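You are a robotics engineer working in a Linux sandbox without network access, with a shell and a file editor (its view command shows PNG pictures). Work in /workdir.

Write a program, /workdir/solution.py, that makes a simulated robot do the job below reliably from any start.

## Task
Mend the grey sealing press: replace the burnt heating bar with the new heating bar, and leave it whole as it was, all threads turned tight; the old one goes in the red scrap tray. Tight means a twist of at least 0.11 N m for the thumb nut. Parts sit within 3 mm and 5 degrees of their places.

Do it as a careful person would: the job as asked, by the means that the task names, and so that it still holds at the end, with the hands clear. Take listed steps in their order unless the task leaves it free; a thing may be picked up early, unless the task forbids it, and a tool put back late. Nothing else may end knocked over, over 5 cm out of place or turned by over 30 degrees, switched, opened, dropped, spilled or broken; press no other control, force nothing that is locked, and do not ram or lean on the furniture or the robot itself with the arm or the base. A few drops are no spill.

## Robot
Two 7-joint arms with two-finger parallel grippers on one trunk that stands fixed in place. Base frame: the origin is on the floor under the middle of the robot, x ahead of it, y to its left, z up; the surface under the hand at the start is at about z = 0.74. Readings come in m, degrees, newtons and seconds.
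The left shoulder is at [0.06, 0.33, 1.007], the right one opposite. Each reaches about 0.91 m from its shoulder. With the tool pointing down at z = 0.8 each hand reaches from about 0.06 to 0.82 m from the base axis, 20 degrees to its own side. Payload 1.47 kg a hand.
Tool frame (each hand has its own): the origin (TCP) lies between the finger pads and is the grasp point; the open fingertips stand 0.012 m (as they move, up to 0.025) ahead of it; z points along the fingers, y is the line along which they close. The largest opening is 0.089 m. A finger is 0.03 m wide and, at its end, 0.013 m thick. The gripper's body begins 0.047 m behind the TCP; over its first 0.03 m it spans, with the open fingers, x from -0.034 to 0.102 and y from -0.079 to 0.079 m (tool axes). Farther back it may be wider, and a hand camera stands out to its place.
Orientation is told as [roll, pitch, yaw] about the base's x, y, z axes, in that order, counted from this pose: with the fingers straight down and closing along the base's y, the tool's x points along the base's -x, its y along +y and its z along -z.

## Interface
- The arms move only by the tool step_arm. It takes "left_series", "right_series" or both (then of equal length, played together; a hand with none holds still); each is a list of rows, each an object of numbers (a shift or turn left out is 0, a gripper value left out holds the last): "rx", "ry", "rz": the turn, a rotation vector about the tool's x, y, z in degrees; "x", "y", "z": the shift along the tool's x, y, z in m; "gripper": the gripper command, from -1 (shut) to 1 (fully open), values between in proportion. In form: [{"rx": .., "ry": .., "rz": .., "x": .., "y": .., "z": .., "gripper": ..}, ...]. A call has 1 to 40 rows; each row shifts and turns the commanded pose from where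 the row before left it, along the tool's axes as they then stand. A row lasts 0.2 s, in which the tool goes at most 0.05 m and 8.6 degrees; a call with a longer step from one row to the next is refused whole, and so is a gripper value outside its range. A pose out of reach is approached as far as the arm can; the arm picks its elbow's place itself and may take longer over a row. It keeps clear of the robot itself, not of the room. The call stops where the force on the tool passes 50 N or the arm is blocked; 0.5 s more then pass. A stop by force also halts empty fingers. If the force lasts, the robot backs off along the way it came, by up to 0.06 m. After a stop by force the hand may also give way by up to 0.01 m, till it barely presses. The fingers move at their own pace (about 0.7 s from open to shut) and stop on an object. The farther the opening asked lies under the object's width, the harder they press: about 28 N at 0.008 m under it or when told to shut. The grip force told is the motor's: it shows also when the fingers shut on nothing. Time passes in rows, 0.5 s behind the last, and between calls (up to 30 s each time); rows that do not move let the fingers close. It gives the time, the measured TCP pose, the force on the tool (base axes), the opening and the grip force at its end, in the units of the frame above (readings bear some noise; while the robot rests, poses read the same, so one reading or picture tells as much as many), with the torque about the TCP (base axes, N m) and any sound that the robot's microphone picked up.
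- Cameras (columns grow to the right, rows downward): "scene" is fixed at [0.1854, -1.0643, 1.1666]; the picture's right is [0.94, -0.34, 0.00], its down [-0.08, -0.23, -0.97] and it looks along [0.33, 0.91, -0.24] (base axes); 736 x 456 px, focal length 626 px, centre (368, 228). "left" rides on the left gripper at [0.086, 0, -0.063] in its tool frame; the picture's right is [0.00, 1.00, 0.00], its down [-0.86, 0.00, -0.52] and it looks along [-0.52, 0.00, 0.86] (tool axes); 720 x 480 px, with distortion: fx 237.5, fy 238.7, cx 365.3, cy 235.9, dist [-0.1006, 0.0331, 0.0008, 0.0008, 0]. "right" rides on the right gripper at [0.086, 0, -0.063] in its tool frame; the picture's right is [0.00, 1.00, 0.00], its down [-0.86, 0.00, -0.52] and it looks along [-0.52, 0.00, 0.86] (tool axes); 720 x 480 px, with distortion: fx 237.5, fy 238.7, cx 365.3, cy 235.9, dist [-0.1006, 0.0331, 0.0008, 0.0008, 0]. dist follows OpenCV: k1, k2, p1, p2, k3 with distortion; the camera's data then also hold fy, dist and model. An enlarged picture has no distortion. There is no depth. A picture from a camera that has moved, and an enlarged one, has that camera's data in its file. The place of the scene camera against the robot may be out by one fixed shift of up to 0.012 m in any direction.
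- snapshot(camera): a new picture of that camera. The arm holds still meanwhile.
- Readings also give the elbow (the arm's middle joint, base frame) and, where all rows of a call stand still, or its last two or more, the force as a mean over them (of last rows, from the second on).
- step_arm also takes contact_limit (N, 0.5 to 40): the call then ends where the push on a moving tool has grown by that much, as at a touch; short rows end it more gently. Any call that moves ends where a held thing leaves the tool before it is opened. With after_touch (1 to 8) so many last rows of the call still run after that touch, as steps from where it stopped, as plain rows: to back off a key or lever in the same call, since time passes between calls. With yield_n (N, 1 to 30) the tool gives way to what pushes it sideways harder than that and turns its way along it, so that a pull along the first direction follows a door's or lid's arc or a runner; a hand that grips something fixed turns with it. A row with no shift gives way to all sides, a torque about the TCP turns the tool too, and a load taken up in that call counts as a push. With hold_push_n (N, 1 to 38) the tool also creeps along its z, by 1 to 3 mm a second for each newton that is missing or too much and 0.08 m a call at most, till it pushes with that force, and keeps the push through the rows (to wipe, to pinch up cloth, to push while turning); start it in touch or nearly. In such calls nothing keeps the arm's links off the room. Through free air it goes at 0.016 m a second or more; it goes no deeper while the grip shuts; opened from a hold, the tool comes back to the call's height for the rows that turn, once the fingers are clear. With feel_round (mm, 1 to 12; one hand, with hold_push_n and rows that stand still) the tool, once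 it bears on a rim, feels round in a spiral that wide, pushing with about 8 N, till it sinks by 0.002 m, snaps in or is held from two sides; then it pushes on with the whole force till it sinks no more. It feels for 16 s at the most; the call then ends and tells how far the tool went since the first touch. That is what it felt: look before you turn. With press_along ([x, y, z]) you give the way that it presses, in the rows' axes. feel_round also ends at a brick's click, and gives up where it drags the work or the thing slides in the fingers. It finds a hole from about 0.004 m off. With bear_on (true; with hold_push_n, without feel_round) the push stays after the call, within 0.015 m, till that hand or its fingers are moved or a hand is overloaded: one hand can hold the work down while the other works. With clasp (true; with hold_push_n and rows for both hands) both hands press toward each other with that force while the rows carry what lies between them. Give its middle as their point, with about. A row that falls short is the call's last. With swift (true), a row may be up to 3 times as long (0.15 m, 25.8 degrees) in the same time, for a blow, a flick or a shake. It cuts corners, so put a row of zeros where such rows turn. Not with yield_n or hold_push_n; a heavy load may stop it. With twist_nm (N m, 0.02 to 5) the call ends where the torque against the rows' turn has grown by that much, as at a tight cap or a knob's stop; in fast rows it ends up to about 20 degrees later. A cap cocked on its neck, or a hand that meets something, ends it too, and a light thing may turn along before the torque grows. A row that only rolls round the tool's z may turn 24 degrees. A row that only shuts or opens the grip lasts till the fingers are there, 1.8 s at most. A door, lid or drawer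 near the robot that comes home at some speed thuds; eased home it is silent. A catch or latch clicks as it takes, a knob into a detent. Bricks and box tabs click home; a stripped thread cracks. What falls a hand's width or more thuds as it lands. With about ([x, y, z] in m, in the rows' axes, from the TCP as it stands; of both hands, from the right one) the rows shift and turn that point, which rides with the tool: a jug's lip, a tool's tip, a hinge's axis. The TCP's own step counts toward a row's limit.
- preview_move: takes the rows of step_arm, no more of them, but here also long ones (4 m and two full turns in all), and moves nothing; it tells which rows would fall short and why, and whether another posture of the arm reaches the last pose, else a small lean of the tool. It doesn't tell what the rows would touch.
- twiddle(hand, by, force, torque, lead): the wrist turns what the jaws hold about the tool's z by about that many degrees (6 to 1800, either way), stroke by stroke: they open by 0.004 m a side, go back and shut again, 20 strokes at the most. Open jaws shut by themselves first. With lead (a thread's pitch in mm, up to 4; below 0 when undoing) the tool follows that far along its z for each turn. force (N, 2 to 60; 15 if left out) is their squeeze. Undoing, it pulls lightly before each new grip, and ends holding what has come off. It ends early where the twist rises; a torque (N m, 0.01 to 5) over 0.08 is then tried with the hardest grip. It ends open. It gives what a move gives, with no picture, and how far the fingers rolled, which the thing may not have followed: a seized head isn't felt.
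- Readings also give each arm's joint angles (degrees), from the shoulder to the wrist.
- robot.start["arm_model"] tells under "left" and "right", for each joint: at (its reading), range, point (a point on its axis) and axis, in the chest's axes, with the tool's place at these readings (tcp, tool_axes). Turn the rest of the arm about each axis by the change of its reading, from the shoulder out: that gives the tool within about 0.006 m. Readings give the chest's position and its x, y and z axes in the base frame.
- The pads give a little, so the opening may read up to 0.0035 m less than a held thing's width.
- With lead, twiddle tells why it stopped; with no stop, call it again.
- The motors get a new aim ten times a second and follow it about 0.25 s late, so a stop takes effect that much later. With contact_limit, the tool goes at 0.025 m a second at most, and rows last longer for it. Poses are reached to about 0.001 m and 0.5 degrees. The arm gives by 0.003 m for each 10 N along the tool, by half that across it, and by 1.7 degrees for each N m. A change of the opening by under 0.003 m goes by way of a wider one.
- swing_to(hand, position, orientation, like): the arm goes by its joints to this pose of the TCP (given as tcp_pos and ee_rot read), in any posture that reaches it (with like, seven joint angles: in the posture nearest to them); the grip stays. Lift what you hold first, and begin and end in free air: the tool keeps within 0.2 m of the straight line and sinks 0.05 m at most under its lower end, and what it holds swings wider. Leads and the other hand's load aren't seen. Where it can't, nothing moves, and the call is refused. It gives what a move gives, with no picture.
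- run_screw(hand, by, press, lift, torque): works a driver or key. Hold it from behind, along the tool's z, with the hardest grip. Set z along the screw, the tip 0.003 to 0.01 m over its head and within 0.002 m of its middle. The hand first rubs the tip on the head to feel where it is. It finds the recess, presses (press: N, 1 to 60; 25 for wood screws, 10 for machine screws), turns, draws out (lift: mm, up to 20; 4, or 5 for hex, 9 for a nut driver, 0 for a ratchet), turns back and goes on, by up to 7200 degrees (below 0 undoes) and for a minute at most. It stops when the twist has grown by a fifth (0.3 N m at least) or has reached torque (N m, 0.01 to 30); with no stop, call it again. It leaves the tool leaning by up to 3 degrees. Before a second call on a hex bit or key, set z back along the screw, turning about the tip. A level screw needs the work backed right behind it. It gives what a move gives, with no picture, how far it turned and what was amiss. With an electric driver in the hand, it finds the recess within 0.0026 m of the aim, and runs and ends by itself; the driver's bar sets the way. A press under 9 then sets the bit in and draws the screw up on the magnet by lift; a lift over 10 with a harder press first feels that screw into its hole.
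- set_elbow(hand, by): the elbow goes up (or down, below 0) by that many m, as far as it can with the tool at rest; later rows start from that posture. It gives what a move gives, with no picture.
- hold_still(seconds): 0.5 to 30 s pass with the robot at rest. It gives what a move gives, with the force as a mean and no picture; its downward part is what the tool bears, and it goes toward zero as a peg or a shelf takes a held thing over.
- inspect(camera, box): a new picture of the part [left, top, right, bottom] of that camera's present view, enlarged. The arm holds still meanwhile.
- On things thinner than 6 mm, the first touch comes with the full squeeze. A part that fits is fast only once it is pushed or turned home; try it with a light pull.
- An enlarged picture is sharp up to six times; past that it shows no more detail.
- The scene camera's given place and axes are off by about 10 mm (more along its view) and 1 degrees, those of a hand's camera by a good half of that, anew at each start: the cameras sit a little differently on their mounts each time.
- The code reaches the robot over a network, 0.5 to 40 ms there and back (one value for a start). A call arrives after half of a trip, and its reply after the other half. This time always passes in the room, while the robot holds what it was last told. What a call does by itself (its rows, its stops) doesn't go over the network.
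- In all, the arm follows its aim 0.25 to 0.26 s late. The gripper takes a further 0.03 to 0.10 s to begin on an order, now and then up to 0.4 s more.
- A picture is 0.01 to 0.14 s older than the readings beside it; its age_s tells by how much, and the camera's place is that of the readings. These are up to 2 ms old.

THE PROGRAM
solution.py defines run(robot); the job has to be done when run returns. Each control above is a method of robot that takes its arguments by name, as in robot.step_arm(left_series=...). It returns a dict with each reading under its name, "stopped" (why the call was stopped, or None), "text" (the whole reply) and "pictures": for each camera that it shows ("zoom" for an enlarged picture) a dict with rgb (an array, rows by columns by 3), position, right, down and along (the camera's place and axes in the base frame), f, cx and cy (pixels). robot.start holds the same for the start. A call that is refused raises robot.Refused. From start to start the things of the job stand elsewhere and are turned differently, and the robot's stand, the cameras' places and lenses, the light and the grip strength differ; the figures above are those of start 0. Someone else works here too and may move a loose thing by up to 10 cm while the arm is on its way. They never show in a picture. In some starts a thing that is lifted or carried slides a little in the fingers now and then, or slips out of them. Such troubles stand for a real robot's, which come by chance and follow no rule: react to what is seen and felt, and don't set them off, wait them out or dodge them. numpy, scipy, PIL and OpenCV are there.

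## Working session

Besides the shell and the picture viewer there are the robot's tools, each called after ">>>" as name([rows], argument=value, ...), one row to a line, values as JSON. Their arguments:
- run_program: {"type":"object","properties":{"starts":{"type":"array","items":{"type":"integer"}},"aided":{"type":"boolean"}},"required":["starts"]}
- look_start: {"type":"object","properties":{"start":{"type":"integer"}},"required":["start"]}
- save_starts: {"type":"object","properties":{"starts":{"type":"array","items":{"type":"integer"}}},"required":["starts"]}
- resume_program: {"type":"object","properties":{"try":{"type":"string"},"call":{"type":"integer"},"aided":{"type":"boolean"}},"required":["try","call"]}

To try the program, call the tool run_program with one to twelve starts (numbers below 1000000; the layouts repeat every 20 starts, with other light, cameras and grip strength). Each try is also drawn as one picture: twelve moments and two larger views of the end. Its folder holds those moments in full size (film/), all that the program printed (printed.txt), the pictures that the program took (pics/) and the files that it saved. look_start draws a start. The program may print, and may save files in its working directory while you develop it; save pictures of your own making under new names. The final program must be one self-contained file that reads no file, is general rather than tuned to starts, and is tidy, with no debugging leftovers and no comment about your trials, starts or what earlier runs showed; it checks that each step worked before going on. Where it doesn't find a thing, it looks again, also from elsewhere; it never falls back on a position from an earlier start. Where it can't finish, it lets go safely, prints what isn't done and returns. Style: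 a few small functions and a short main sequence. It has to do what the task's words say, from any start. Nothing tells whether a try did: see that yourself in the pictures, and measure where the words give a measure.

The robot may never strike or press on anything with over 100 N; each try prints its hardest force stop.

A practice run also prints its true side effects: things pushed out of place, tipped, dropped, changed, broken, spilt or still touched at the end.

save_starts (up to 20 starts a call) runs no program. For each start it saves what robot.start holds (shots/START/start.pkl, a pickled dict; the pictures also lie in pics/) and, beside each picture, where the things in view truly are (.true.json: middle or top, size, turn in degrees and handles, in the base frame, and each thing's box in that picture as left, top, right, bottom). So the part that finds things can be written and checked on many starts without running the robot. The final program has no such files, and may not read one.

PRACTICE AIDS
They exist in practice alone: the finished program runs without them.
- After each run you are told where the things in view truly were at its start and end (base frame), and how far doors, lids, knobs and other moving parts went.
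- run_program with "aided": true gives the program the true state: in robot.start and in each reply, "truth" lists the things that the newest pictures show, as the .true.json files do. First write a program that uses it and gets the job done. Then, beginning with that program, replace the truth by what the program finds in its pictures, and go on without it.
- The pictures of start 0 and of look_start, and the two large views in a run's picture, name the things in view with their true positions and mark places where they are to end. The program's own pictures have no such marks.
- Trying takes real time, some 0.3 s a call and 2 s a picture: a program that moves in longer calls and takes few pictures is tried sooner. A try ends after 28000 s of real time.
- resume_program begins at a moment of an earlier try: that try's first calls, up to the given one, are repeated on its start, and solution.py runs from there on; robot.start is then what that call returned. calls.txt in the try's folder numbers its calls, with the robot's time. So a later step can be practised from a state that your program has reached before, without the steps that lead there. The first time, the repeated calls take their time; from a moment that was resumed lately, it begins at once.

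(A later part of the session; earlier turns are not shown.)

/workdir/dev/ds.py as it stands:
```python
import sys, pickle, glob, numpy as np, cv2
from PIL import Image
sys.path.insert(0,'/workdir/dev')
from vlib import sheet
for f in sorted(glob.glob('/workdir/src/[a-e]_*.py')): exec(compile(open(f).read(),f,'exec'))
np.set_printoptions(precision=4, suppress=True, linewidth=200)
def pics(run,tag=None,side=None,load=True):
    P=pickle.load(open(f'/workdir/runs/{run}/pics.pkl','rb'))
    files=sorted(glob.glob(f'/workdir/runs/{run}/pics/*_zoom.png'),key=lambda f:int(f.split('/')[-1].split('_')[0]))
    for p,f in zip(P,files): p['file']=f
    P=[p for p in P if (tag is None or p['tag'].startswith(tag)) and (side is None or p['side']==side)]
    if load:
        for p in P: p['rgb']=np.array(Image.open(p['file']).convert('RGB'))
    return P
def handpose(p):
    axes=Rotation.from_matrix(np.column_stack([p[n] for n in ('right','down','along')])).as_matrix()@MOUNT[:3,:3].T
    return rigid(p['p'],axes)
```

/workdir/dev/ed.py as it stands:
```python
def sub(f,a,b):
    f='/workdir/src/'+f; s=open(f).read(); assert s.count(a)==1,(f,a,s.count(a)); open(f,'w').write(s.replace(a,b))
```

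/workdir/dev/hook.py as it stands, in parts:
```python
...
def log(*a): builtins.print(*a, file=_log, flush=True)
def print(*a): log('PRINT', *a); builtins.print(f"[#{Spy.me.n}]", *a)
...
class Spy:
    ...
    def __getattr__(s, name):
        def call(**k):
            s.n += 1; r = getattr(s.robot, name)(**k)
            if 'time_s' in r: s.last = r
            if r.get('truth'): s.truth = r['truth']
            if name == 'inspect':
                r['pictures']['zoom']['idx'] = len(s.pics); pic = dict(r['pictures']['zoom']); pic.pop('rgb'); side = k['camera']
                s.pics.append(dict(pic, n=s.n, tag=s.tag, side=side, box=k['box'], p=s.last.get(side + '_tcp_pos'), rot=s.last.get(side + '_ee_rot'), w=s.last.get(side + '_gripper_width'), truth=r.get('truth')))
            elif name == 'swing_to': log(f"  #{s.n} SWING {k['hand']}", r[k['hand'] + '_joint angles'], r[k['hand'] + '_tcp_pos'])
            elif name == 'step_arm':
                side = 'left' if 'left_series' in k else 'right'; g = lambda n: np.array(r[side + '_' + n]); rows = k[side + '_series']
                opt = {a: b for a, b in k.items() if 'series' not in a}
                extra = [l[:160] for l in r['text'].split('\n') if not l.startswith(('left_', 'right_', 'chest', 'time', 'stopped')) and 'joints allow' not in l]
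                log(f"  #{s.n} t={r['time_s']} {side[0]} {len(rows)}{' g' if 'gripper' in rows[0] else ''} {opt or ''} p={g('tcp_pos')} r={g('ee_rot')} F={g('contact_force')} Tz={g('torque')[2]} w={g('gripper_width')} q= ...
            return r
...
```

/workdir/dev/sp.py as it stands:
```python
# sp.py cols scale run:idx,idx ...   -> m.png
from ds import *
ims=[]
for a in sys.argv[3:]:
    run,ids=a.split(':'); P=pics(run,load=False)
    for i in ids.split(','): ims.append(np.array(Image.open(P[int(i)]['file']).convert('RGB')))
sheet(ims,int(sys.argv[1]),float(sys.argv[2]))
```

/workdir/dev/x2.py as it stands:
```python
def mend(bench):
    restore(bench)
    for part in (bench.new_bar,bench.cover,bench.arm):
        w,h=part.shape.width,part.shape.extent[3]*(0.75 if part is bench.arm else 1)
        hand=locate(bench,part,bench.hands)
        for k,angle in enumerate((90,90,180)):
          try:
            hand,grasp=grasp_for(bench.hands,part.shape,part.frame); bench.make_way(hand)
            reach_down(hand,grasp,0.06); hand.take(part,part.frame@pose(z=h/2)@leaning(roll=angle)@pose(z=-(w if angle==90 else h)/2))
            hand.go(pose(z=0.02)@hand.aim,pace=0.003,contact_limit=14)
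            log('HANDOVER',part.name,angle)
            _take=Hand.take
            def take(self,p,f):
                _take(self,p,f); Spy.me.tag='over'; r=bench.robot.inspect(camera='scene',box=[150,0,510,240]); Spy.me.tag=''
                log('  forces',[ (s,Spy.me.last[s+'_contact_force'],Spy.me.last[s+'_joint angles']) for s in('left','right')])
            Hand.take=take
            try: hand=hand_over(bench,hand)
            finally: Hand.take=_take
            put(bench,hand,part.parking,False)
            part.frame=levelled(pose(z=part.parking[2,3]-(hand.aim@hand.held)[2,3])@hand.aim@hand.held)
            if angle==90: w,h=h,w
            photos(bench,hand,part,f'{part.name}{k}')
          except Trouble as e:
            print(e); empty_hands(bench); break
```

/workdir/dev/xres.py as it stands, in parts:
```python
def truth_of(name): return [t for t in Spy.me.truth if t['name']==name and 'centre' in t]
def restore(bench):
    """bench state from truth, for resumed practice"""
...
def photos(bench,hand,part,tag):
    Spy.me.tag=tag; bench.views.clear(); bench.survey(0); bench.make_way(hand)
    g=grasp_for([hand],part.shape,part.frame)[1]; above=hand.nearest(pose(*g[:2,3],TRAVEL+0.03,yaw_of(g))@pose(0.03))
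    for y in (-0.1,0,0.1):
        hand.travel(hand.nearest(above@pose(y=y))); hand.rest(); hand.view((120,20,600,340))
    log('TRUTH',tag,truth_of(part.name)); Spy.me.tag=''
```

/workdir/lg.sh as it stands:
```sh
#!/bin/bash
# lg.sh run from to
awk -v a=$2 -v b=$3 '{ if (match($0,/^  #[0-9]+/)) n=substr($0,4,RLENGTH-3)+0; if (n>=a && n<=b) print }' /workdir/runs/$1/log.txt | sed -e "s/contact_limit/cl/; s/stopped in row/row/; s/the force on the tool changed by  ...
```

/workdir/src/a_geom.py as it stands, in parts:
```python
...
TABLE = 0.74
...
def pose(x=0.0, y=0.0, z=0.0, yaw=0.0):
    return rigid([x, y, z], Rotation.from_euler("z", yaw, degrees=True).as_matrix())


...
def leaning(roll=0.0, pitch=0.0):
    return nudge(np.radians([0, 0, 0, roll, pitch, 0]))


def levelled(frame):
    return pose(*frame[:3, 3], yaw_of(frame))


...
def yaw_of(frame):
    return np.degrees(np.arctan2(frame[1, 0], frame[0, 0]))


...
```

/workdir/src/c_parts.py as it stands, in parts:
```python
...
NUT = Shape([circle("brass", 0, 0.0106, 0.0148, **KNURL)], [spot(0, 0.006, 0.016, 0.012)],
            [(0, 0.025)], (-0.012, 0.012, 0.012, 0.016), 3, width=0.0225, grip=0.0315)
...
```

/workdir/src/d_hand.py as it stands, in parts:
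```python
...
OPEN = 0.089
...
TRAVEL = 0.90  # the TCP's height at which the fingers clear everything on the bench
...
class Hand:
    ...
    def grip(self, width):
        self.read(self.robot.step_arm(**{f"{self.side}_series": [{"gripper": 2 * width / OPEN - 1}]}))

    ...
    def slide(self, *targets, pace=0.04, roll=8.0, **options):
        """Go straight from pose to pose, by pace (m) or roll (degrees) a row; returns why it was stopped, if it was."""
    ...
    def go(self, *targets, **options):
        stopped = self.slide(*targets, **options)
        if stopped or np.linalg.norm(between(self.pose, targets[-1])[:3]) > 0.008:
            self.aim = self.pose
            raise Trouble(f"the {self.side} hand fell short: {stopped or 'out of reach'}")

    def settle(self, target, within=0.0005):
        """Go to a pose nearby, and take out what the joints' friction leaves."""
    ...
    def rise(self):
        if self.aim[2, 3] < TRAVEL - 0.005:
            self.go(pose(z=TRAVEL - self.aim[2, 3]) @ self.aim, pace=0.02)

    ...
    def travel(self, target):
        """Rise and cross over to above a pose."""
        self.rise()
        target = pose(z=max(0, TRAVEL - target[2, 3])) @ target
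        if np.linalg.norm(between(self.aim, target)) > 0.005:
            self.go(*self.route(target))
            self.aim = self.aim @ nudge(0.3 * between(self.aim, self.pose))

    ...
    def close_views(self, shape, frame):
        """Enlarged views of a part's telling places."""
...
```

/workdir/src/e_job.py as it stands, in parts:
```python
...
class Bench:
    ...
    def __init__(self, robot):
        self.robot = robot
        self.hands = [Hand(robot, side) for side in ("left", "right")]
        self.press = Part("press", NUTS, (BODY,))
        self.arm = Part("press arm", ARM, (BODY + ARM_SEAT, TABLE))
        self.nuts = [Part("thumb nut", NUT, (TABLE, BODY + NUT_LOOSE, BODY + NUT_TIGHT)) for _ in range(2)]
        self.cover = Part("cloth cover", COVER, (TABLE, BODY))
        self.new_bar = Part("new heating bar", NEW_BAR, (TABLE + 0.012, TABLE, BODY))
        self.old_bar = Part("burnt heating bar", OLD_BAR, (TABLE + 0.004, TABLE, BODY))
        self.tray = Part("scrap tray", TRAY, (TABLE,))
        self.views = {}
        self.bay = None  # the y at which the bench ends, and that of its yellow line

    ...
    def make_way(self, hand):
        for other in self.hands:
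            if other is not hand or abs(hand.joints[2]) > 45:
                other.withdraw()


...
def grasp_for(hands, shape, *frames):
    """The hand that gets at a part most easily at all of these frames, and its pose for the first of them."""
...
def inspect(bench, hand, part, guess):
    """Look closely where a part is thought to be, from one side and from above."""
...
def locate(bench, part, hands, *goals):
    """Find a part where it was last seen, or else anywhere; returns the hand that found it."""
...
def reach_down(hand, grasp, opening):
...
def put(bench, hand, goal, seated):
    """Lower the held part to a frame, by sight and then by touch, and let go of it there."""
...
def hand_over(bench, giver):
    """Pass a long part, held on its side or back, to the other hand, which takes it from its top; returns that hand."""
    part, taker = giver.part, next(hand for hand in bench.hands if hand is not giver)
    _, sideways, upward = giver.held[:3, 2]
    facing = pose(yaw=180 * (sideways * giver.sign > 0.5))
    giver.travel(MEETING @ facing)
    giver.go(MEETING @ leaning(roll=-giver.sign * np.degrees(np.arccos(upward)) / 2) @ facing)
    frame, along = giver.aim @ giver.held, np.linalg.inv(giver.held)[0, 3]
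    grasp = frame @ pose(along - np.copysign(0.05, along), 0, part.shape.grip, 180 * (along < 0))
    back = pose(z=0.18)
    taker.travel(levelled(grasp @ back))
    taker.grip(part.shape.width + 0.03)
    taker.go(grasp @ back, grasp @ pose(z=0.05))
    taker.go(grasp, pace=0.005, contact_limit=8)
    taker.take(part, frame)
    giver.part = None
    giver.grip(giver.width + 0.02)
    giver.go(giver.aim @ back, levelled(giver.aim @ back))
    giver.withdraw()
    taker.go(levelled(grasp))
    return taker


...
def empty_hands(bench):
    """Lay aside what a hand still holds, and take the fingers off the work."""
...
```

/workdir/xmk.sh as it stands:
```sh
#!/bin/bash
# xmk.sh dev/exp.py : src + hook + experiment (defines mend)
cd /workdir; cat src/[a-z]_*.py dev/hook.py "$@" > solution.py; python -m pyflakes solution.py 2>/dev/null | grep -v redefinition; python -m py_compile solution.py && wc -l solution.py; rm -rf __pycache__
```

```bash
cd /workdir; ./lg.sh 022_start100 25 125 260; cd dev; python -c "
from ds import *
for i,p in enumerate(pics('022_start100',load=False)): print(i,p['tag'],p['side'],p['box'])
"
```

```text
 #27 t=529.1 l 2 p=[0.4893 -0.0054 0.9012] r=[0.2 0.1 100.9] F=[0.2 -0.7 0.] Tz=-0.01 w=0.0887 q=[18. 19.1 22.2] 
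FIT 4 NEW_BAR loose [484.4 19.7 751.8] [-0.3 0.1 -78.7] moved [0.4 0.4 -0.2] agree [1.0, 1.0] [([0.484, 0.02, 0.756], -79.0, 0)]
FIT 5 NEW_BAR flat [484.5 19.6 752.] [-0. 0. -78.8] moved [0.1 0. -0.] agree [1.0, 1.0] [([0.484, 0.02, 0.756], -79.0, 0)]
 #31 t=531.9 l 1 p=[0.4843 0.0195 0.8993] r=[0.1 0. 101.4] F=[0.5 -0.4 0.7] Tz=-0.06 w=0.0887 q=[15.9 15.6 21.9] 
 #32 t=533.2 l 1 g p=[0.4843 0.0195 0.8993] r=[0.1 0. 101.4] F=[-0.3 0.5 0.9] Tz=-0.03 w=0.06 q=[15.9 15.6 21.9] 
 #33 t=537.5 l 10 {'cl': 10} p=[0.4838 0.0195 0.8031] r=[0.2 0. 101.4] F=[-0.8 -0.7 -0.8] Tz=0.0 w=0.06 q=[15.9 25.1 21.5] 
 #34 t=538.2 l 1 p=[0.4841 0.0194 0.8036] r=[0.1 0. 101.4] F=[-0.1 -0.2 1.] Tz=0.01 w=0.06 q=[15.9 25.1 21.5] 
 #35 t=540.2 l 7 {'cl': 6} p=[0.4847 0.0187 0.7779] r=[0.1 0. 101.4] F=[0.1 0. 0.1] Tz=0.0 w=0.06 q=[16.7 28.2 20.4] 
 #36 t=541.3 l 1 g p=[0.4846 0.0187 0.7778] r=[0.1 0. 101.4] F=[-0.2 -0.2 0.1] Tz=-0.01 w=0.0142 q=[16.7 28.2 20.4] 
 #37 t=543.2 l 7 {'cl': 14} p=[0.4843 0.0192 0.7981] r=[0.1 0. 101.4] F=[0.2 0.3 -0.4] Tz=0.01 w=0.0142 q=[16. 25.7 21.3] 
HANDOVER new heating bar 90
 #38 t=544.9 l 6 p=[0.4841 0.0191 0.8988] r=[0.1 0.1 101.4] F=[-0.8 -0.4 -0.5] Tz=-0.03 w=0.0142 q=[13.9 15.9 24.2] 
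 #39 t=547.9 l 12 p=[0.4195 -0.0005 0.939] r=[0.1 0.2 179.9] F=[0.3 -0.4 -0.5] Tz=-0.02 w=0.0142 q=[22.6 5.3 20.6] 
 #40 t=549.6 l 6 p=[0.4196 0.0002 0.9388] r=[45.2 0.1 180.] F=[-0.3 0.2 0.4] Tz=-0.02 w=0.0142 q=[18.4 -4.6 12.2] 
 #41 t=553.5 r 17 p=[0.4698 -0.1572 1.0658] r=[0. -0.3 -179.8] F=[-0.1 0. -1.2] Tz=0.02 w=0.0887 q=[-32.3 -10.8 50.1] 
 #42 t=554.6 r 1 g p=[0.47 -0.157 1.0657] r=[0. -0.2 179.7] F=[-0.1 0.9 0.4] Tz=-0.01 w=0.0439 q=[-32.3 -10.8 50.1] 
 #43 t=557.2 r 10 p=[0.4708 -0.066 0.9738] r=[-45. 0. 179.9] F=[0.1 -1.4 0.3] Tz=0.01 w=0.0439 q=[-21.2 -5.1 37.4] 
 #44 t=559.7 r 10 {'cl': 8} p=[0.4707 -0.0311 0.9384] r=[-45. 0.2 179.8] F=[0.1 0.1 -0.4] Tz=0.04 w=0.0439 q=[-17.6 1.6 40.8] 
 #45 t=560.8 r 1 g p=[0.4705 -0.0306 0.9384] r=[-45. 0.1 179.8] F=[-0.6 1.5 2.2] Tz=-0.08 w=0.009 q=[-17.5 1.6 40.9] 
 forces [('left', [-0.2, -1.7, -2.3], [18.4, -4.5, 12.3, 136.7, 66.3, 42.7, -18.7]), ('right', [-0.6, 1.5, 2.2], [-17.5, 1.6, 40.9, 130.1, 60.9, 46.6, -19.9])]
 #47 t=561.8 l 1 g p=[0.4199 -0.0004 0.9391] r=[45.1 0.1 -179.8] F=[-0.1 -1.6 -0.8] Tz=-0.01 w=0.0341 q=[18.4 -4.6 12.3] 
 #48 t=564.5 l 11 p=[0.4195 0.1274 1.0673] r=[0. 0.1 -179.9] F=[-0.1 0.2 0.] Tz=-0.01 w=0.0341 q=[5.9 -14. 20.6] 
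 #49 t=568.4 l 17 p=[0.3587 0.4493 1.0592] r=[-0.2 0.1 60.3] F=[0.3 0.5 -0.5] Tz=0.0 w=0.0341 q=[16.4 -36.2 -28.] 
 #50 SWING left [-19.3, -30.9, -1.9, 130.3, -0.9, 80.3, -140.9] [0.3597, 0.4493, 1.0596]
 #51 t=571.6 r 6 p=[0.4707 -0.0312 0.9379] r=[0.1 0.1 179.6] F=[0.5 -0.5 1.5] Tz=-0.02 w=0.009 q=[-6.2 12.1 45.2] 
STEP put #51 t=571.6 ['right', '[484. 20. 752.] [0. 0. -79.]']
 #52 t=576.1 r 20 p=[0.4946 -0.0301 0.8116] r=[0.2 0.1 101.] F=[0.4 -0.2 0.5] Tz=-0.02 w=0.009 q=[13.1 24.9 23.] 
 #53 t=577.1 r 2 {'cl': 6} p=[0.4937 -0.0306 0.7981] r=[0.2 0.2 101.] F=[0.2 -0.2 0.1] Tz=0.01 w=0.009 q=[13.5 26.2 22.4] 
 #54 t=580.0 r 15 {'cl': 4} p=[0.4946 -0.0299 0.7805] r=[0.2 0.1 101.] F=[0. 0.3 0.4] Tz=0.0 w=0.009 q=[14.4 28.4 21.3] STOP row 12 (right hand): force
 #55 t=581.1 r 1 g p=[0.4945 -0.0299 0.7804] r=[0.2 0.1 101.] F=[-0.5 0.2 -0.4] Tz=-0.01 w=0.0298 q=[14.4 28.4 21.3] 
 #56 t=582.9 r 6 p=[0.4932 -0.0302 0.8997] r=[0. 0. 101.] F=[-0.8 -0.3 0.2] Tz=-0.02 w=0.0298 q=[12.4 15.9 24.2] 
 #57 t=584.4 r 1 g p=[0.4932 -0.0303 0.8995] r=[0. 0. 100.9] F=[-0.5 -0.2 0.2] Tz=0.0 w=0.0887 q=[12.4 16. 24.2] 
 #58 t=592.1 r 36 p=[0.5185 -0.2014 1.0803] r=[0.1 -0.4 0.] F=[0.4 0.9 0.2] Tz=0.0 w=0.0887 q=[-4.4 -0.9 19.9] 
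 #60 t=596.4 l 10 p=[0.5194 0.201 1.0815] r=[0.1 0. 0.2] F=[0.6 -0.2 -0.1] Tz=0.02 w=0.0341 q=[3.3 -0.3 12.4] 
 #64 t=600.8 l 10 p=[0.3617 0.4491 1.0595] r=[-0.2 -0.1 59.8] F=[0.8 0.3 0.1] Tz=-0.01 w=0.0341 q=[-17.5 -30.5 -3.2] 
 #65 t=603.7 r 12 p=[0.3907 -0.0289 0.9295] r=[0.4 0. -79.1] F=[-0.3 -0.2 0.9] Tz=0.01 w=0.0887 q=[-2.2 -2.9 44.1] 
 #68 t=606.0 r 3 p=[0.4907 -0.0101 0.9299] r=[-0.1 0.1 -79.1] F=[0.4 0.2 -0.3] Tz=-0.02 w=0.0887 q=[0.4 18.6 40.5] 
 #71 t=608.2 r 3 p=[0.5882 0.0081 0.9302] r=[-0.3 0.1 -79.1] F=[-0.4 1.1 -0.2] Tz=-0.01 w=0.0887 q=[8.7 37.7 34.8] 
TRUTH new heating bar0 [{'name': 'new heating bar', 'centre': [0.485, 0.021, 0.759], 'size': [0.184, 0.014, 0.009], 'yaw': -79.0, 'tilt': 90, 'foot_top_z': [0.752, 0.766]}]
 #74 t=612.6 r 14 p=[0.36 -0.4502 1.0592] r=[0.4 0.1 -59.9] F=[-0.2 0.2 -0.2] Tz=0.02 w=0.0887 q=[-28.5 -30.8 4.8] 
 #75 t=616.7 l 14 p=[0.4842 0.0192 0.8995] r=[0. -0.1 101.1] F=[-0.5 -0.2 0.] Tz=0.0 w=0.0341 q=[0.9 18.2 38.7] 
 #76 t=617.6 l 1 g p=[0.4833 0.0198 0.8994] r=[0. -0.1 101.1] F=[-0.3 -0.1 -0.1] Tz=0.03 w=0.0601 q=[0.8 18. 38.8] 
 #77 t=621.9 l 10 {'cl': 10} p=[0.4847 0.0194 0.8041] r=[0. -0.1 101.1] F=[0. 0.1 -0.1] Tz=-0.01 w=0.0601 q=[3.1 28.3 35.5] 
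 #78 t=622.6 l 1 p=[0.4847 0.0194 0.804] r=[0. -0.1 101.1] F=[0.3 0.9 0.] Tz=-0.01 w=0.0601 q=[3.1 28.3 35.5] 
 #79 t=624.6 l 7 {'cl': 6} p=[0.485 0.0198 0.779] r=[0. -0.1 101.1] F=[0.8 0.1 0.] Tz=0.01 w=0.0601 q=[4.5 31.2 33.5] 
 #80 t=625.7 l 1 g p=[0.4849 0.0199 0.7789] r=[0. -0.1 101.1] F=[0. 0.7 -0.2] Tz=-0.01 w=0.0084 q=[4.5 31.2 33.5] 
 #81 t=627.6 l 7 {'cl': 14} p=[0.4845 0.0201 0.7995] r=[0. -0.1 101.1] F=[-0.2 0. 0.] Tz=0.03 w=0.0084 q=[3.4 28.7 35.] 
HANDOVER new heating bar 90
 #82 t=629.5 l 6 p=[0.4849 0.0199 0.9002] r=[0. -0.1 101.1] F=[-0.5 0.6 -0.4] Tz=-0.01 w=0.0084 q=[-0.3 18.6 40.] 
 #83 t=632.4 l 12 p=[0.4194 0.0003 0.9404] r=[0. 0.1 179.7] F=[-0.7 0.7 -0.3] Tz=-0.02 w=0.0084 q=[8.9 5.8 34.8] 
 #84 t=634.1 l 6 p=[0.4192 0.0008 0.9404] r=[44.9 0.1 180.] F=[-0.7 -0.2 -0.8] Tz=0.02 w=0.0084 q=[5.1 -5.2 25.1] 
 #85 t=636.8 r 10 p=[0.3698 -0.157 1.0683] r=[0. -0.3 -0.1] F=[0.6 0.6 0.2] Tz=0.01 w=0.0887 q=[-3.1 -27.5 25.2] 
 #86 t=637.9 r 1 g p=[0.3692 -0.1581 1.0686] r=[0. -0.3 -0.1] F=[0.6 0.3 0.7] Tz=0.01 w=0.0441 q=[-3. -27.7 25.] 
 #87 t=640.4 r 10 p=[0.3684 -0.066 0.9766] r=[45. 0.2 0.3] F=[-0.3 0. 0.3] Tz=0.0 w=0.0441 q=[68.2 -32.5 -40.8] 
 #88 t=643.0 r 10 {'cl': 8} p=[0.3685 -0.0306 0.9417] r=[45. 0. 0.3] F=[0. -0.3 0.7] Tz=0.0 w=0.0441 q=[88.7 -30.4 -55.1] 
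 #89 t=644.1 r 1 g p=[0.3683 -0.0304 0.942] r=[45.1 0. 0.3] F=[-0.2 1.8 1.6] Tz=-0.08 w=0.014 q=[88.8 -30.5 -55.1] 
 forces [('left', [0.5, -1.0, -1.8], [5.2, -5.2, 25.2, 136.6, 66.8, 43.7, -18.6]), ('right', [-0.2, 1.8, 1.6], [88.8, -30.5, -55.1, 152.0, 32.7, 23.8, -175.9])]
 #91 t=645.2 l 1 g p=[0.4198 0.0004 0.9401] r=[44.8 0.1 -180.] F=[-0.2 -0.4 -0.8] Tz=-0.03 w=0.0278 q=[5.1 -5.1 25.2] 
 #92 t=648.1 l 11 p=[0.4195 0.1286 1.0674] r=[-0.1 0.1 -179.9] F=[-0.6 0. -0.1] Tz=0.02 w=0.0278 q=[-9.3 -16. 33.4] 
 #93 t=652.8 l 17 p=[0.3592 0.4493 1.0605] r=[0. -0.1 60.] F=[-0.2 -0.1 0.] Tz=-0.04 w=0.0278 q=[3.3 -32.9 -18.7] 
 #94 t=654.5 r 6 p=[0.3693 -0.0307 0.9421] r=[0. 0.1 0.1] F=[0.3 0.7 0.7] Tz=-0.03 w=0.014 q=[73.4 -6.6 -28.5] 
STEP put #94 t=654.5 ['right', '[484. 20. 752.] [0. 0. -79.]']
 #95 t=659.1 r 20 p=[0.4733 0.0695 0.8121] r=[-0.3 0. -78.9] F=[0.4 -0.5 -0.9] Tz=0.03 w=0.014 q=[73.8 36.1 -35.] 
 #96 t=660.1 r 2 {'cl': 6} p=[0.4734 0.0691 0.7992] r=[-0.2 0. -78.8] F=[-0.7 0. -0.5] Tz=0.0 w=0.014 q=[73.1 37.2 -34.] 
 #97 t=663.0 r 15 {'cl': 4} p=[0.4736 0.069 0.7798] r=[-0.3 0. -78.8] F=[-0.6 -0.2 0.1] Tz=-0.02 w=0.014 q=[73.2 39.6 -34.] STOP row 12 (right hand): force
 #98 t=664.0 r 1 g p=[0.4736 0.069 0.7798] r=[-0.3 0. -78.8] F=[0. 1.1 -0.1] Tz=0.0 w=0.0299 q=[73.3 39.6 -34.] 
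 #99 t=665.9 r 7 p=[0.4724 0.0684 0.9012] r=[-0.2 0. -78.8] F=[0.6 -0.4 -0.5] Tz=0.01 w=0.0299 q=[77. 28.8 -40.] 
 #100 t=667.0 r 1 g p=[0.4725 0.0684 0.9004] r=[-0.2 0. -78.8] F=[-0.2 0.6 1.1] Tz=-0.01 w=0.0886 q=[76.9 28.9 -39.9] 
 #101 t=670.1 r 12 p=[0.5179 -0.2003 1.0799] r=[0. -0.4 -0.1] F=[0.3 0. -0.6] Tz=0.0 w=0.0886 q=[62.5 -1.3 -46.] 
 #103 t=674.4 l 10 p=[0.519 0.2009 1.0799] r=[0.2 0. 0.1] F=[0.7 0.4 -0.5] Tz=-0.01 w=0.0278 q=[25.3 -0.3 -9.4] 
 #107 t=678.8 l 10 p=[0.3599 0.4495 1.0609] r=[0.1 0.2 59.9] F=[0. -1.1 -1.] Tz=0.0 w=0.0278 q=[4.3 -32.7 -19.5] 
 #108 t=681.5 r 10 p=[0.3578 -0.4505 1.0598] r=[-0.1 0. -60.2] F=[0.1 -0.1 0.8] Tz=0.01 w=0.0886 q=[35.1 -44. -39.] 
 #109 SWING right [-19.4, -30.5, -1.8, 129.9, -0.9, 80.6, -140.7] [0.3605, -0.4496, 1.0595]
 #110 t=686.3 r 12 p=[0.3891 -0.0288 0.9308] r=[-0.1 0.3 -78.6] F=[-0.1 0.2 -0.8] Tz=0.0 w=0.0886 q=[-10.2 -3.5 51.8] 
 #113 t=688.7 r 3 p=[0.4883 -0.0105 0.9303] r=[0.1 0. -78.7] F=[-0.3 -0.5 -0.1] Tz=-0.02 w=0.0886 q=[-7.2 20.4 49.6] 
 #116 t=690.8 r 3 p=[0.5859 0.0098 0.9308] r=[0. 0.1 -78.6] F=[0.2 0.7 -0.2] Tz=0.0 w=0.0886 q=[4.4 39.4 41.9] 
TRUTH new heating bar1 [{'name': 'new heating bar', 'centre': [0.483, 0.021, 0.756], 'size': [0.184, 0.014, 0.009], 'yaw': -79.0, 'tilt': 180, 'foot_top_z': [0.752, 0.761]}]
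 #119 t=696.0 r 14 p=[0.359 -0.4488 1.0615] r=[0.1 -0.2 -60.3] F=[-0.4 0.4 -0.2] Tz=0.02 w=0.0886 q=[-36. -31.7 10.8] 
 #120 t=699.5 l 14 p=[0.4849 0.02 0.8977] r=[-0.1 0. 101.3] F=[-0.1 -0.9 -0.4] Tz=-0.01 w=0.0278 q=[21.8 15.1 15.5] 
 #121 t=700.6 l 1 g p=[0.4849 0.0201 0.8976] r=[-0.1 0. 101.3] F=[-0.3 0.4 0.5] Tz=0.02 w=0.0599 q=[21.8 15.1 15.5] 
 #122 t=704.9 l 10 {'cl': 10} p=[0.4831 0.0199 0.8037] r=[-0.1 0. 101.3] F=[-0.1 0.1 -0.1] Tz=-0.02 w=0.0599 q=[22.9 23.8 14.1] 
 #123 t=705.6 l 1 p=[0.4831 0.0198 0.8041] r=[-0.1 0. 101.3] F=[0. -0.4 -0.5] Tz=0.03 w=0.0599 q=[22.9 23.8 14.1] 
 #124 t=707.6 l 7 {'cl': 6} p=[0.4829 0.0203 0.7788] r=[-0.1 0. 101.3] F=[0. 0.4 -0.6] Tz=-0.04 w=0.0599 q=[23.3 26.8 13.4] 
 #125 t=708.7 l 1 g p=[0.483 0.0203 0.7789] r=[-0.1 0. 101.3] F=[0.3 -1.5 0.2] Tz=-0.01 w=0.0142 q=[23.3 26.7 13.4] 
0  left [20, 260, 350, 480]
1  left [380, 260, 710, 480]
2  left [120, 0, 600, 320]
3  left [20, 260, 350, 480]
4  left [380, 260, 710, 480]
5  right [20, 260, 350, 480]
6  right [380, 260, 710, 480]
7  right [120, 0, 600, 320]
8  right [20, 260, 350, 480]
9  right [380, 260, 710, 480]
10  left [120, 0, 600, 320]
11  right [120, 0, 600, 320]
12  left [120, 0, 600, 320]
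13  right [120, 0, 600, 320]
14  left [258, 246, 378, 326]
15  left [237, 94, 357, 174]
16  left [310, 246, 430, 326]
17  left [312, 92, 432, 172]
18 over scene [150, 0, 510, 240]
19 new heating bar0 left [120, 0, 600, 320]
20 new heating bar0 right [120, 0, 600, 320]
21 new heating bar0 right [120, 20, 600, 340]
22 new heating bar0 right [120, 20, 600, 340]
23 new heating bar0 right [120, 20, 600, 340]
24 over scene [150, 0, 510, 240]
25 new heating bar1 left [120, 0, 600, 320]
26 new heating bar1 right [120, 0, 600, 320]
27 new heating bar1 right [120, 20, 600, 340]
28 new heating bar1 right [120, 20, 600, 340]
29 new heating bar1 right [120, 20, 600, 340]
```

```bash
cd /workdir/dev; python sp.py 3 0.7 022_start100:18,19,22,24,25,28; python -c "
from PIL import Image; print(Image.open('/workdir/m.png').size)"
```

```text
(1545, 674)
```

View /workdir/m.png

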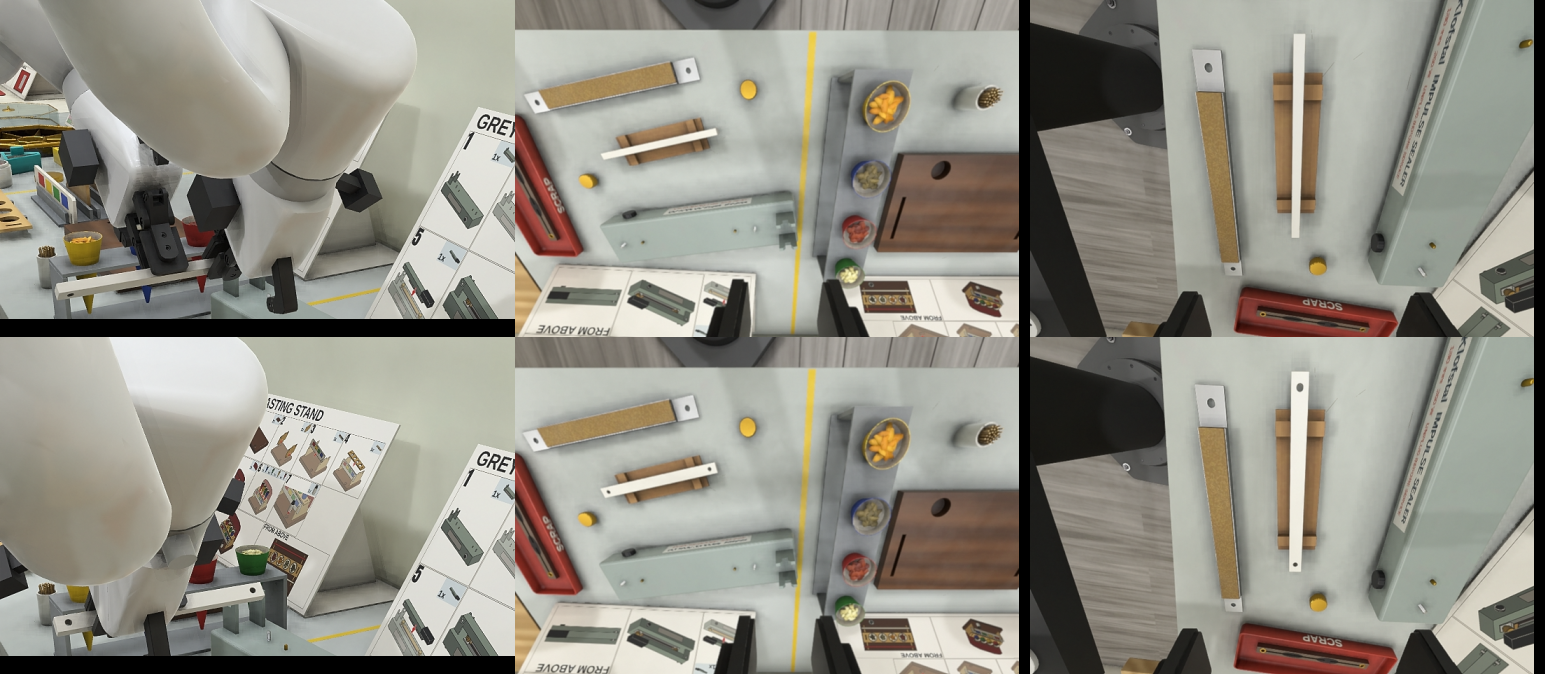

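```bash
cd /workdir; cat dev/ed.py; python - <<'E'
import sys; sys.path.insert(0,'dev')
from ed import sub
sub('src/e_job.py','np.degrees(np.arccos(upward))','np.degrees(np.arccos(np.clip(upward, -1, 1)))')
E
cat > dev/x3.py <<'E'

def nut_truth(near):
    return min(truth_of('thumb nut'),key=lambda t:np.linalg.norm(np.array(t['centre'][:2])-near[:2]))
def nut_photos(bench,hand,at,tag):
    Spy.me.tag=tag
    g=pose(*at[:2],TABLE,hand.sign*60); above=pose(*at[:2],TRAVEL,hand.sign*60)@pose(0.056)
    for v in (above@pose(y=0.06),above@pose(y=-0.06),above@pose(-0.06),above):
        hand.travel(v); hand.close_views(NUT,g)
    t=nut_truth(at); log('TRUTH',tag,t); Spy.me.tag=''; return t
def nut_tip(bench,hand,centre,yaw,a0,a1,depth,off):
    """centre: of the knurl"""
    at=lambda a:pose(*centre,yaw)@leaning(pitch=a)@pose(-off*np.sign(a1-a0)*-1,0,0.0264-depth)
    hand.travel(levelled(at(a0))); hand.grip(0.04)
    hand.go(pose(z=0.03)@at(a0),pace=0.01,contact_limit=8); hand.settle(pose(z=0.03)@at(a0),0.001)
    hand.slide(at(a0),pace=0.003,contact_limit=4); hand.grip(0)
    hand.go(pose(z=0.015)@at(a0),pace=0.004)
    hand.go(*[pose(z=0.015)@at(a) for a in np.linspace(a0,a1,11)[1:]])
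    hand.slide(pose(z=-0.01)@at(a1),pace=0.002,contact_limit=3)
    Spy.me.tag='tip'; bench.robot.inspect(camera='scene',box=[150,100,510,340]); Spy.me.tag=''
    hand.grip(0.027); hand.grip(0.04); hand.go(pose(z=0.03)@hand.aim,pace=0.01); hand.rise(); hand.go(levelled(hand.aim)); hand.grip(OPEN)

def mend(bench):
    restore(bench)
    nut=bench.nuts[1]; hand=locate(bench,nut,bench.hands); c=nut.frame[:3,3]+[0,0,0.011]; yaw=yaw_of(bench.press.frame)%180
    log('NUT',hand.side,yaw)
    try:
      for k,(a0,a1,depth,off) in enumerate(((20,-50,0.004,0.003),(20,-50,0.004,0.003),(20,-50,0.002,0.0),(20,-50,0.004,0.003),(0,-50,0.004,0.003))):
        nut_tip(bench,hand,c,yaw,a0,a1,depth,off)
        t=nut_photos(bench,hand,c,f'nut{k}')
        c=np.array(t['centre']); c[2]=TABLE+(0.005 if t['tilt']>150 else 0.011)
    except Trouble as e: print(e); empty_hands(bench)
    for part in (bench.cover,bench.arm):
        w,h=part.shape.width,part.shape.extent[3]*(0.75 if part is bench.arm else 1)
        hand=locate(bench,part,bench.hands)
        for k,angle in enumerate((90,90,180)):
          try:
            hand,grasp=grasp_for(bench.hands,part.shape,part.frame); bench.make_way(hand)
            reach_down(hand,grasp,0.07); hand.take(part,part.frame@pose(z=h/2)@leaning(roll=angle)@pose(z=-(w if angle==90 else h)/2))
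            hand.go(pose(z=0.02)@hand.aim,pace=0.003,contact_limit=14)
            log('HANDOVER',part.name,angle)
            _take=Hand.take
            def take(self,p,f):
                _take(self,p,f); Spy.me.tag='over'; r=bench.robot.inspect(camera='scene',box=[150,0,510,240]); Spy.me.tag=''
                log('  forces',[ (s,Spy.me.last[s+'_contact_force'],Spy.me.last[s+'_joint angles']) for s in('left','right')])
            Hand.take=take
            try: hand=hand_over(bench,hand)
            finally: Hand.take=_take
            put(bench,hand,part.parking,False)
            part.frame=levelled(pose(z=part.parking[2,3]-(hand.aim@hand.held)[2,3])@hand.aim@hand.held)
            if angle==90: w,h=h,w
            for x in bench.hands:
                if x.width<0.08: x.grip(OPEN)
            photos(bench,hand,part,f'{part.name}{k}')
          except Trouble as e:
            print(e); empty_hands(bench); break
E
./xmk.sh dev/xres.py dev/x3.py
```

```text
def sub(f,a,b):
    f='/workdir/src/'+f; s=open(f).read(); assert s.count(a)==1,(f,a,s.count(a)); open(f,'w').write(s.replace(a,b))
1080 solution.pyTraceback (most recent call last):
  File "<stdin>", line 3, in <module>
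  File "/workdir/dev/ed.py", line 2, in sub
    f='/workdir/src/'+f; s=open(f).read(); assert s.count(a)==1,(f,a,s.count(a)); open(f,'w').write(s.replace(a,b))
                           ~~~~^^^
FileNotFoundError: [Errno 2] No such file or directory: '/workdir/src/src/e_job.py'
```

```bash
cd /workdir; python - <<'E'
import sys; sys.path.insert(0,'dev')
from ed import sub
sub('e_job.py','np.degrees(np.arccos(upward))','np.degrees(np.arccos(np.clip(upward, -1, 1)))')
E
sed -i 's/pose(-off\*np.sign(a1-a0)\*-1,0/pose(-off,0/; s/(20,-50,/(-20,50,/g; s/(0,-50,/(0,50,/' dev/x3.py; ./xmk.sh dev/xres.py dev/x3.py; grep -n "20,50" dev/x3.py
```

```text
1080 solution.py
27:      for k,(a0,a1,depth,off) in enumerate(((-20,50,0.004,0.003),(-20,50,0.004,0.003),(-20,50,0.002,0.0),(-20,50,0.004,0.003),(0,50,0.004,0.003))):
```

>>> resume_program(try="019_start100", call=337, aided=true)

```text
start 100: the program crashed; ended at 1060 s after 359 calls; force stops 0; side effects: cone blue was pushed out of place; cone yellow was pushed out of place; spare arm is still touched; picture: runs/023_start100/film.png
truly, at the start (base frame, m): grey press body middle [0.619, 0.068, 0.789], turned -82.0 degrees; new heating bar middle [0.484, 0.02, 0.756], turned -79.0 degrees; cloth cover middle [0.626, 0.049, 0.798], turned -82.0 degrees; press arm middle [0.624, 0.064, 0.827], turned -82.0 degrees; thumb nut middle [0.609, 0.164, 0.803], turned -82.0 degrees; thumb nut middle [0.643, -0.066, 0.803], turned -82.0 degrees; scrap tray top [0.567, -0.23, 0.744], turned 178.0 degrees; yellow sample cone middle [0.437, 0.315, 0.806], turned -90.0 degrees; blue sample cone middle [0.513, 0.315, 0.806], turned -90.0 degrees; red sample cone middle [0.589, 0.315, 0.806], turned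 -90.0 degrees; red scrap tray middle [0.567, -0.23, 0.751], turned 178.0 degrees; cone carrier middle [0.551, 0.315, 0.782], turned -90.0 degrees; card rest middle [0.484, 0.02, 0.746], turned -79.0 degrees; green sample cone middle [0.665, 0.315, 0.806], turned -90.0 degrees; toothpick pot middle [0.426, 0.47, 0.769], turned -90.0 degrees; leaflet middle [0.828, -0.058, 0.873], turned -93.0 degrees
truly, at the end (base frame, m): grey press body middle [0.62, 0.068, 0.789], turned -82.0 degrees; new heating bar middle [0.484, 0.02, 0.756], turned -79.0 degrees; cloth cover middle [0.413, -0.038, 0.746], turned 99.0 degrees; press arm middle [0.515, -0.265, 0.811], turned -4.0 degrees; thumb nut middle [0.438, 0.214, 0.748], turned 53.0 degrees; thumb nut middle [0.544, -0.119, 0.748], turned -32.0 degrees; burnt heating bar middle [0.567, -0.229, 0.748], turned -2.0 degrees; scrap tray top [0.567, -0.23, 0.744], turned 178.0 degrees; red scrap tray middle [0.567, -0.23, 0.751], turned 178.0 degrees; card rest middle [0.484, 0.02, 0.746], turned -79.0 degrees; green t-shirt middle [0.406, -0.585, 0.762]; red checked tea towel middle [0.643, -0.567, 0.759]; leaflet middle [0.828, -0.058, 0.873], turned -93.0 degrees
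[#344] the left hand fell short: out of reach
[#345] The press is not mended: the left hand fell short: out of reach
[#347] the left hand fell short: out of reach; trying again
[#349] the left hand fell short: out of reach; trying again
[#351] the left hand fell short: out of reach; trying again
[#353] the left hand fell short: out of reach; trying again
[#355] the left hand fell short: out of reach; trying again
Traceback (most recent call last):
  File "solution.py", line 992, in run
    try: _run(s)
         ~~~~^^^
  File "solution.py", line 934, in run
    persist(clear_hands, bench)
    ~~~~~~~^^^^^^^^^^^^^^^^^^^^
  File "solution.py", line 872, in persist
    empty_hands(bench)
    ~~~~~~~~~~~^^^^^^^
  File "solution.py", line 863, in empty_hands
    put(bench, hand, hand.part.parking, seated=False)
    ~~~^^^^^^^^^^^^^^^^^^^^^^^^^^^^^^^^^^^^^^^^^^^^^^
  File "solution.py", line 984, in g
    return f(*a, **k)
  File "solution.py", line 791, in put
    carry(bench, hand, goal @ np.linalg.inv(hand.held))
    ~~~~~^^^^^^^^^^^^^^^^^^^^^^^^^^^^^^^^^^^^^^^^^^^^^^
  File "solution.py", line 782, in carry
    hand.go(*(pose(z=floor + clearance - (at @ hand.held)[2, 3]) @ at for at, floor in zip(path, floors)), pace=0.025)
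    ~~~~~~~^^^^^^^^^^^^^^^^^^^^^^^^^^^^^^^^^^^^^^^^^^^^^^^^^^^^^^^^^^^^^^^^^^^^^^^^^^^^^^^^^^^^^^^^^^^^^^^^^^^^^^^^^^^
  File "solution.py", line 419, in go
    raise Trouble(f"the {self.side} hand fell short: {stopped or 'out of reach'}")
<run_path>.Trouble: the left hand fell short: out of reach
```

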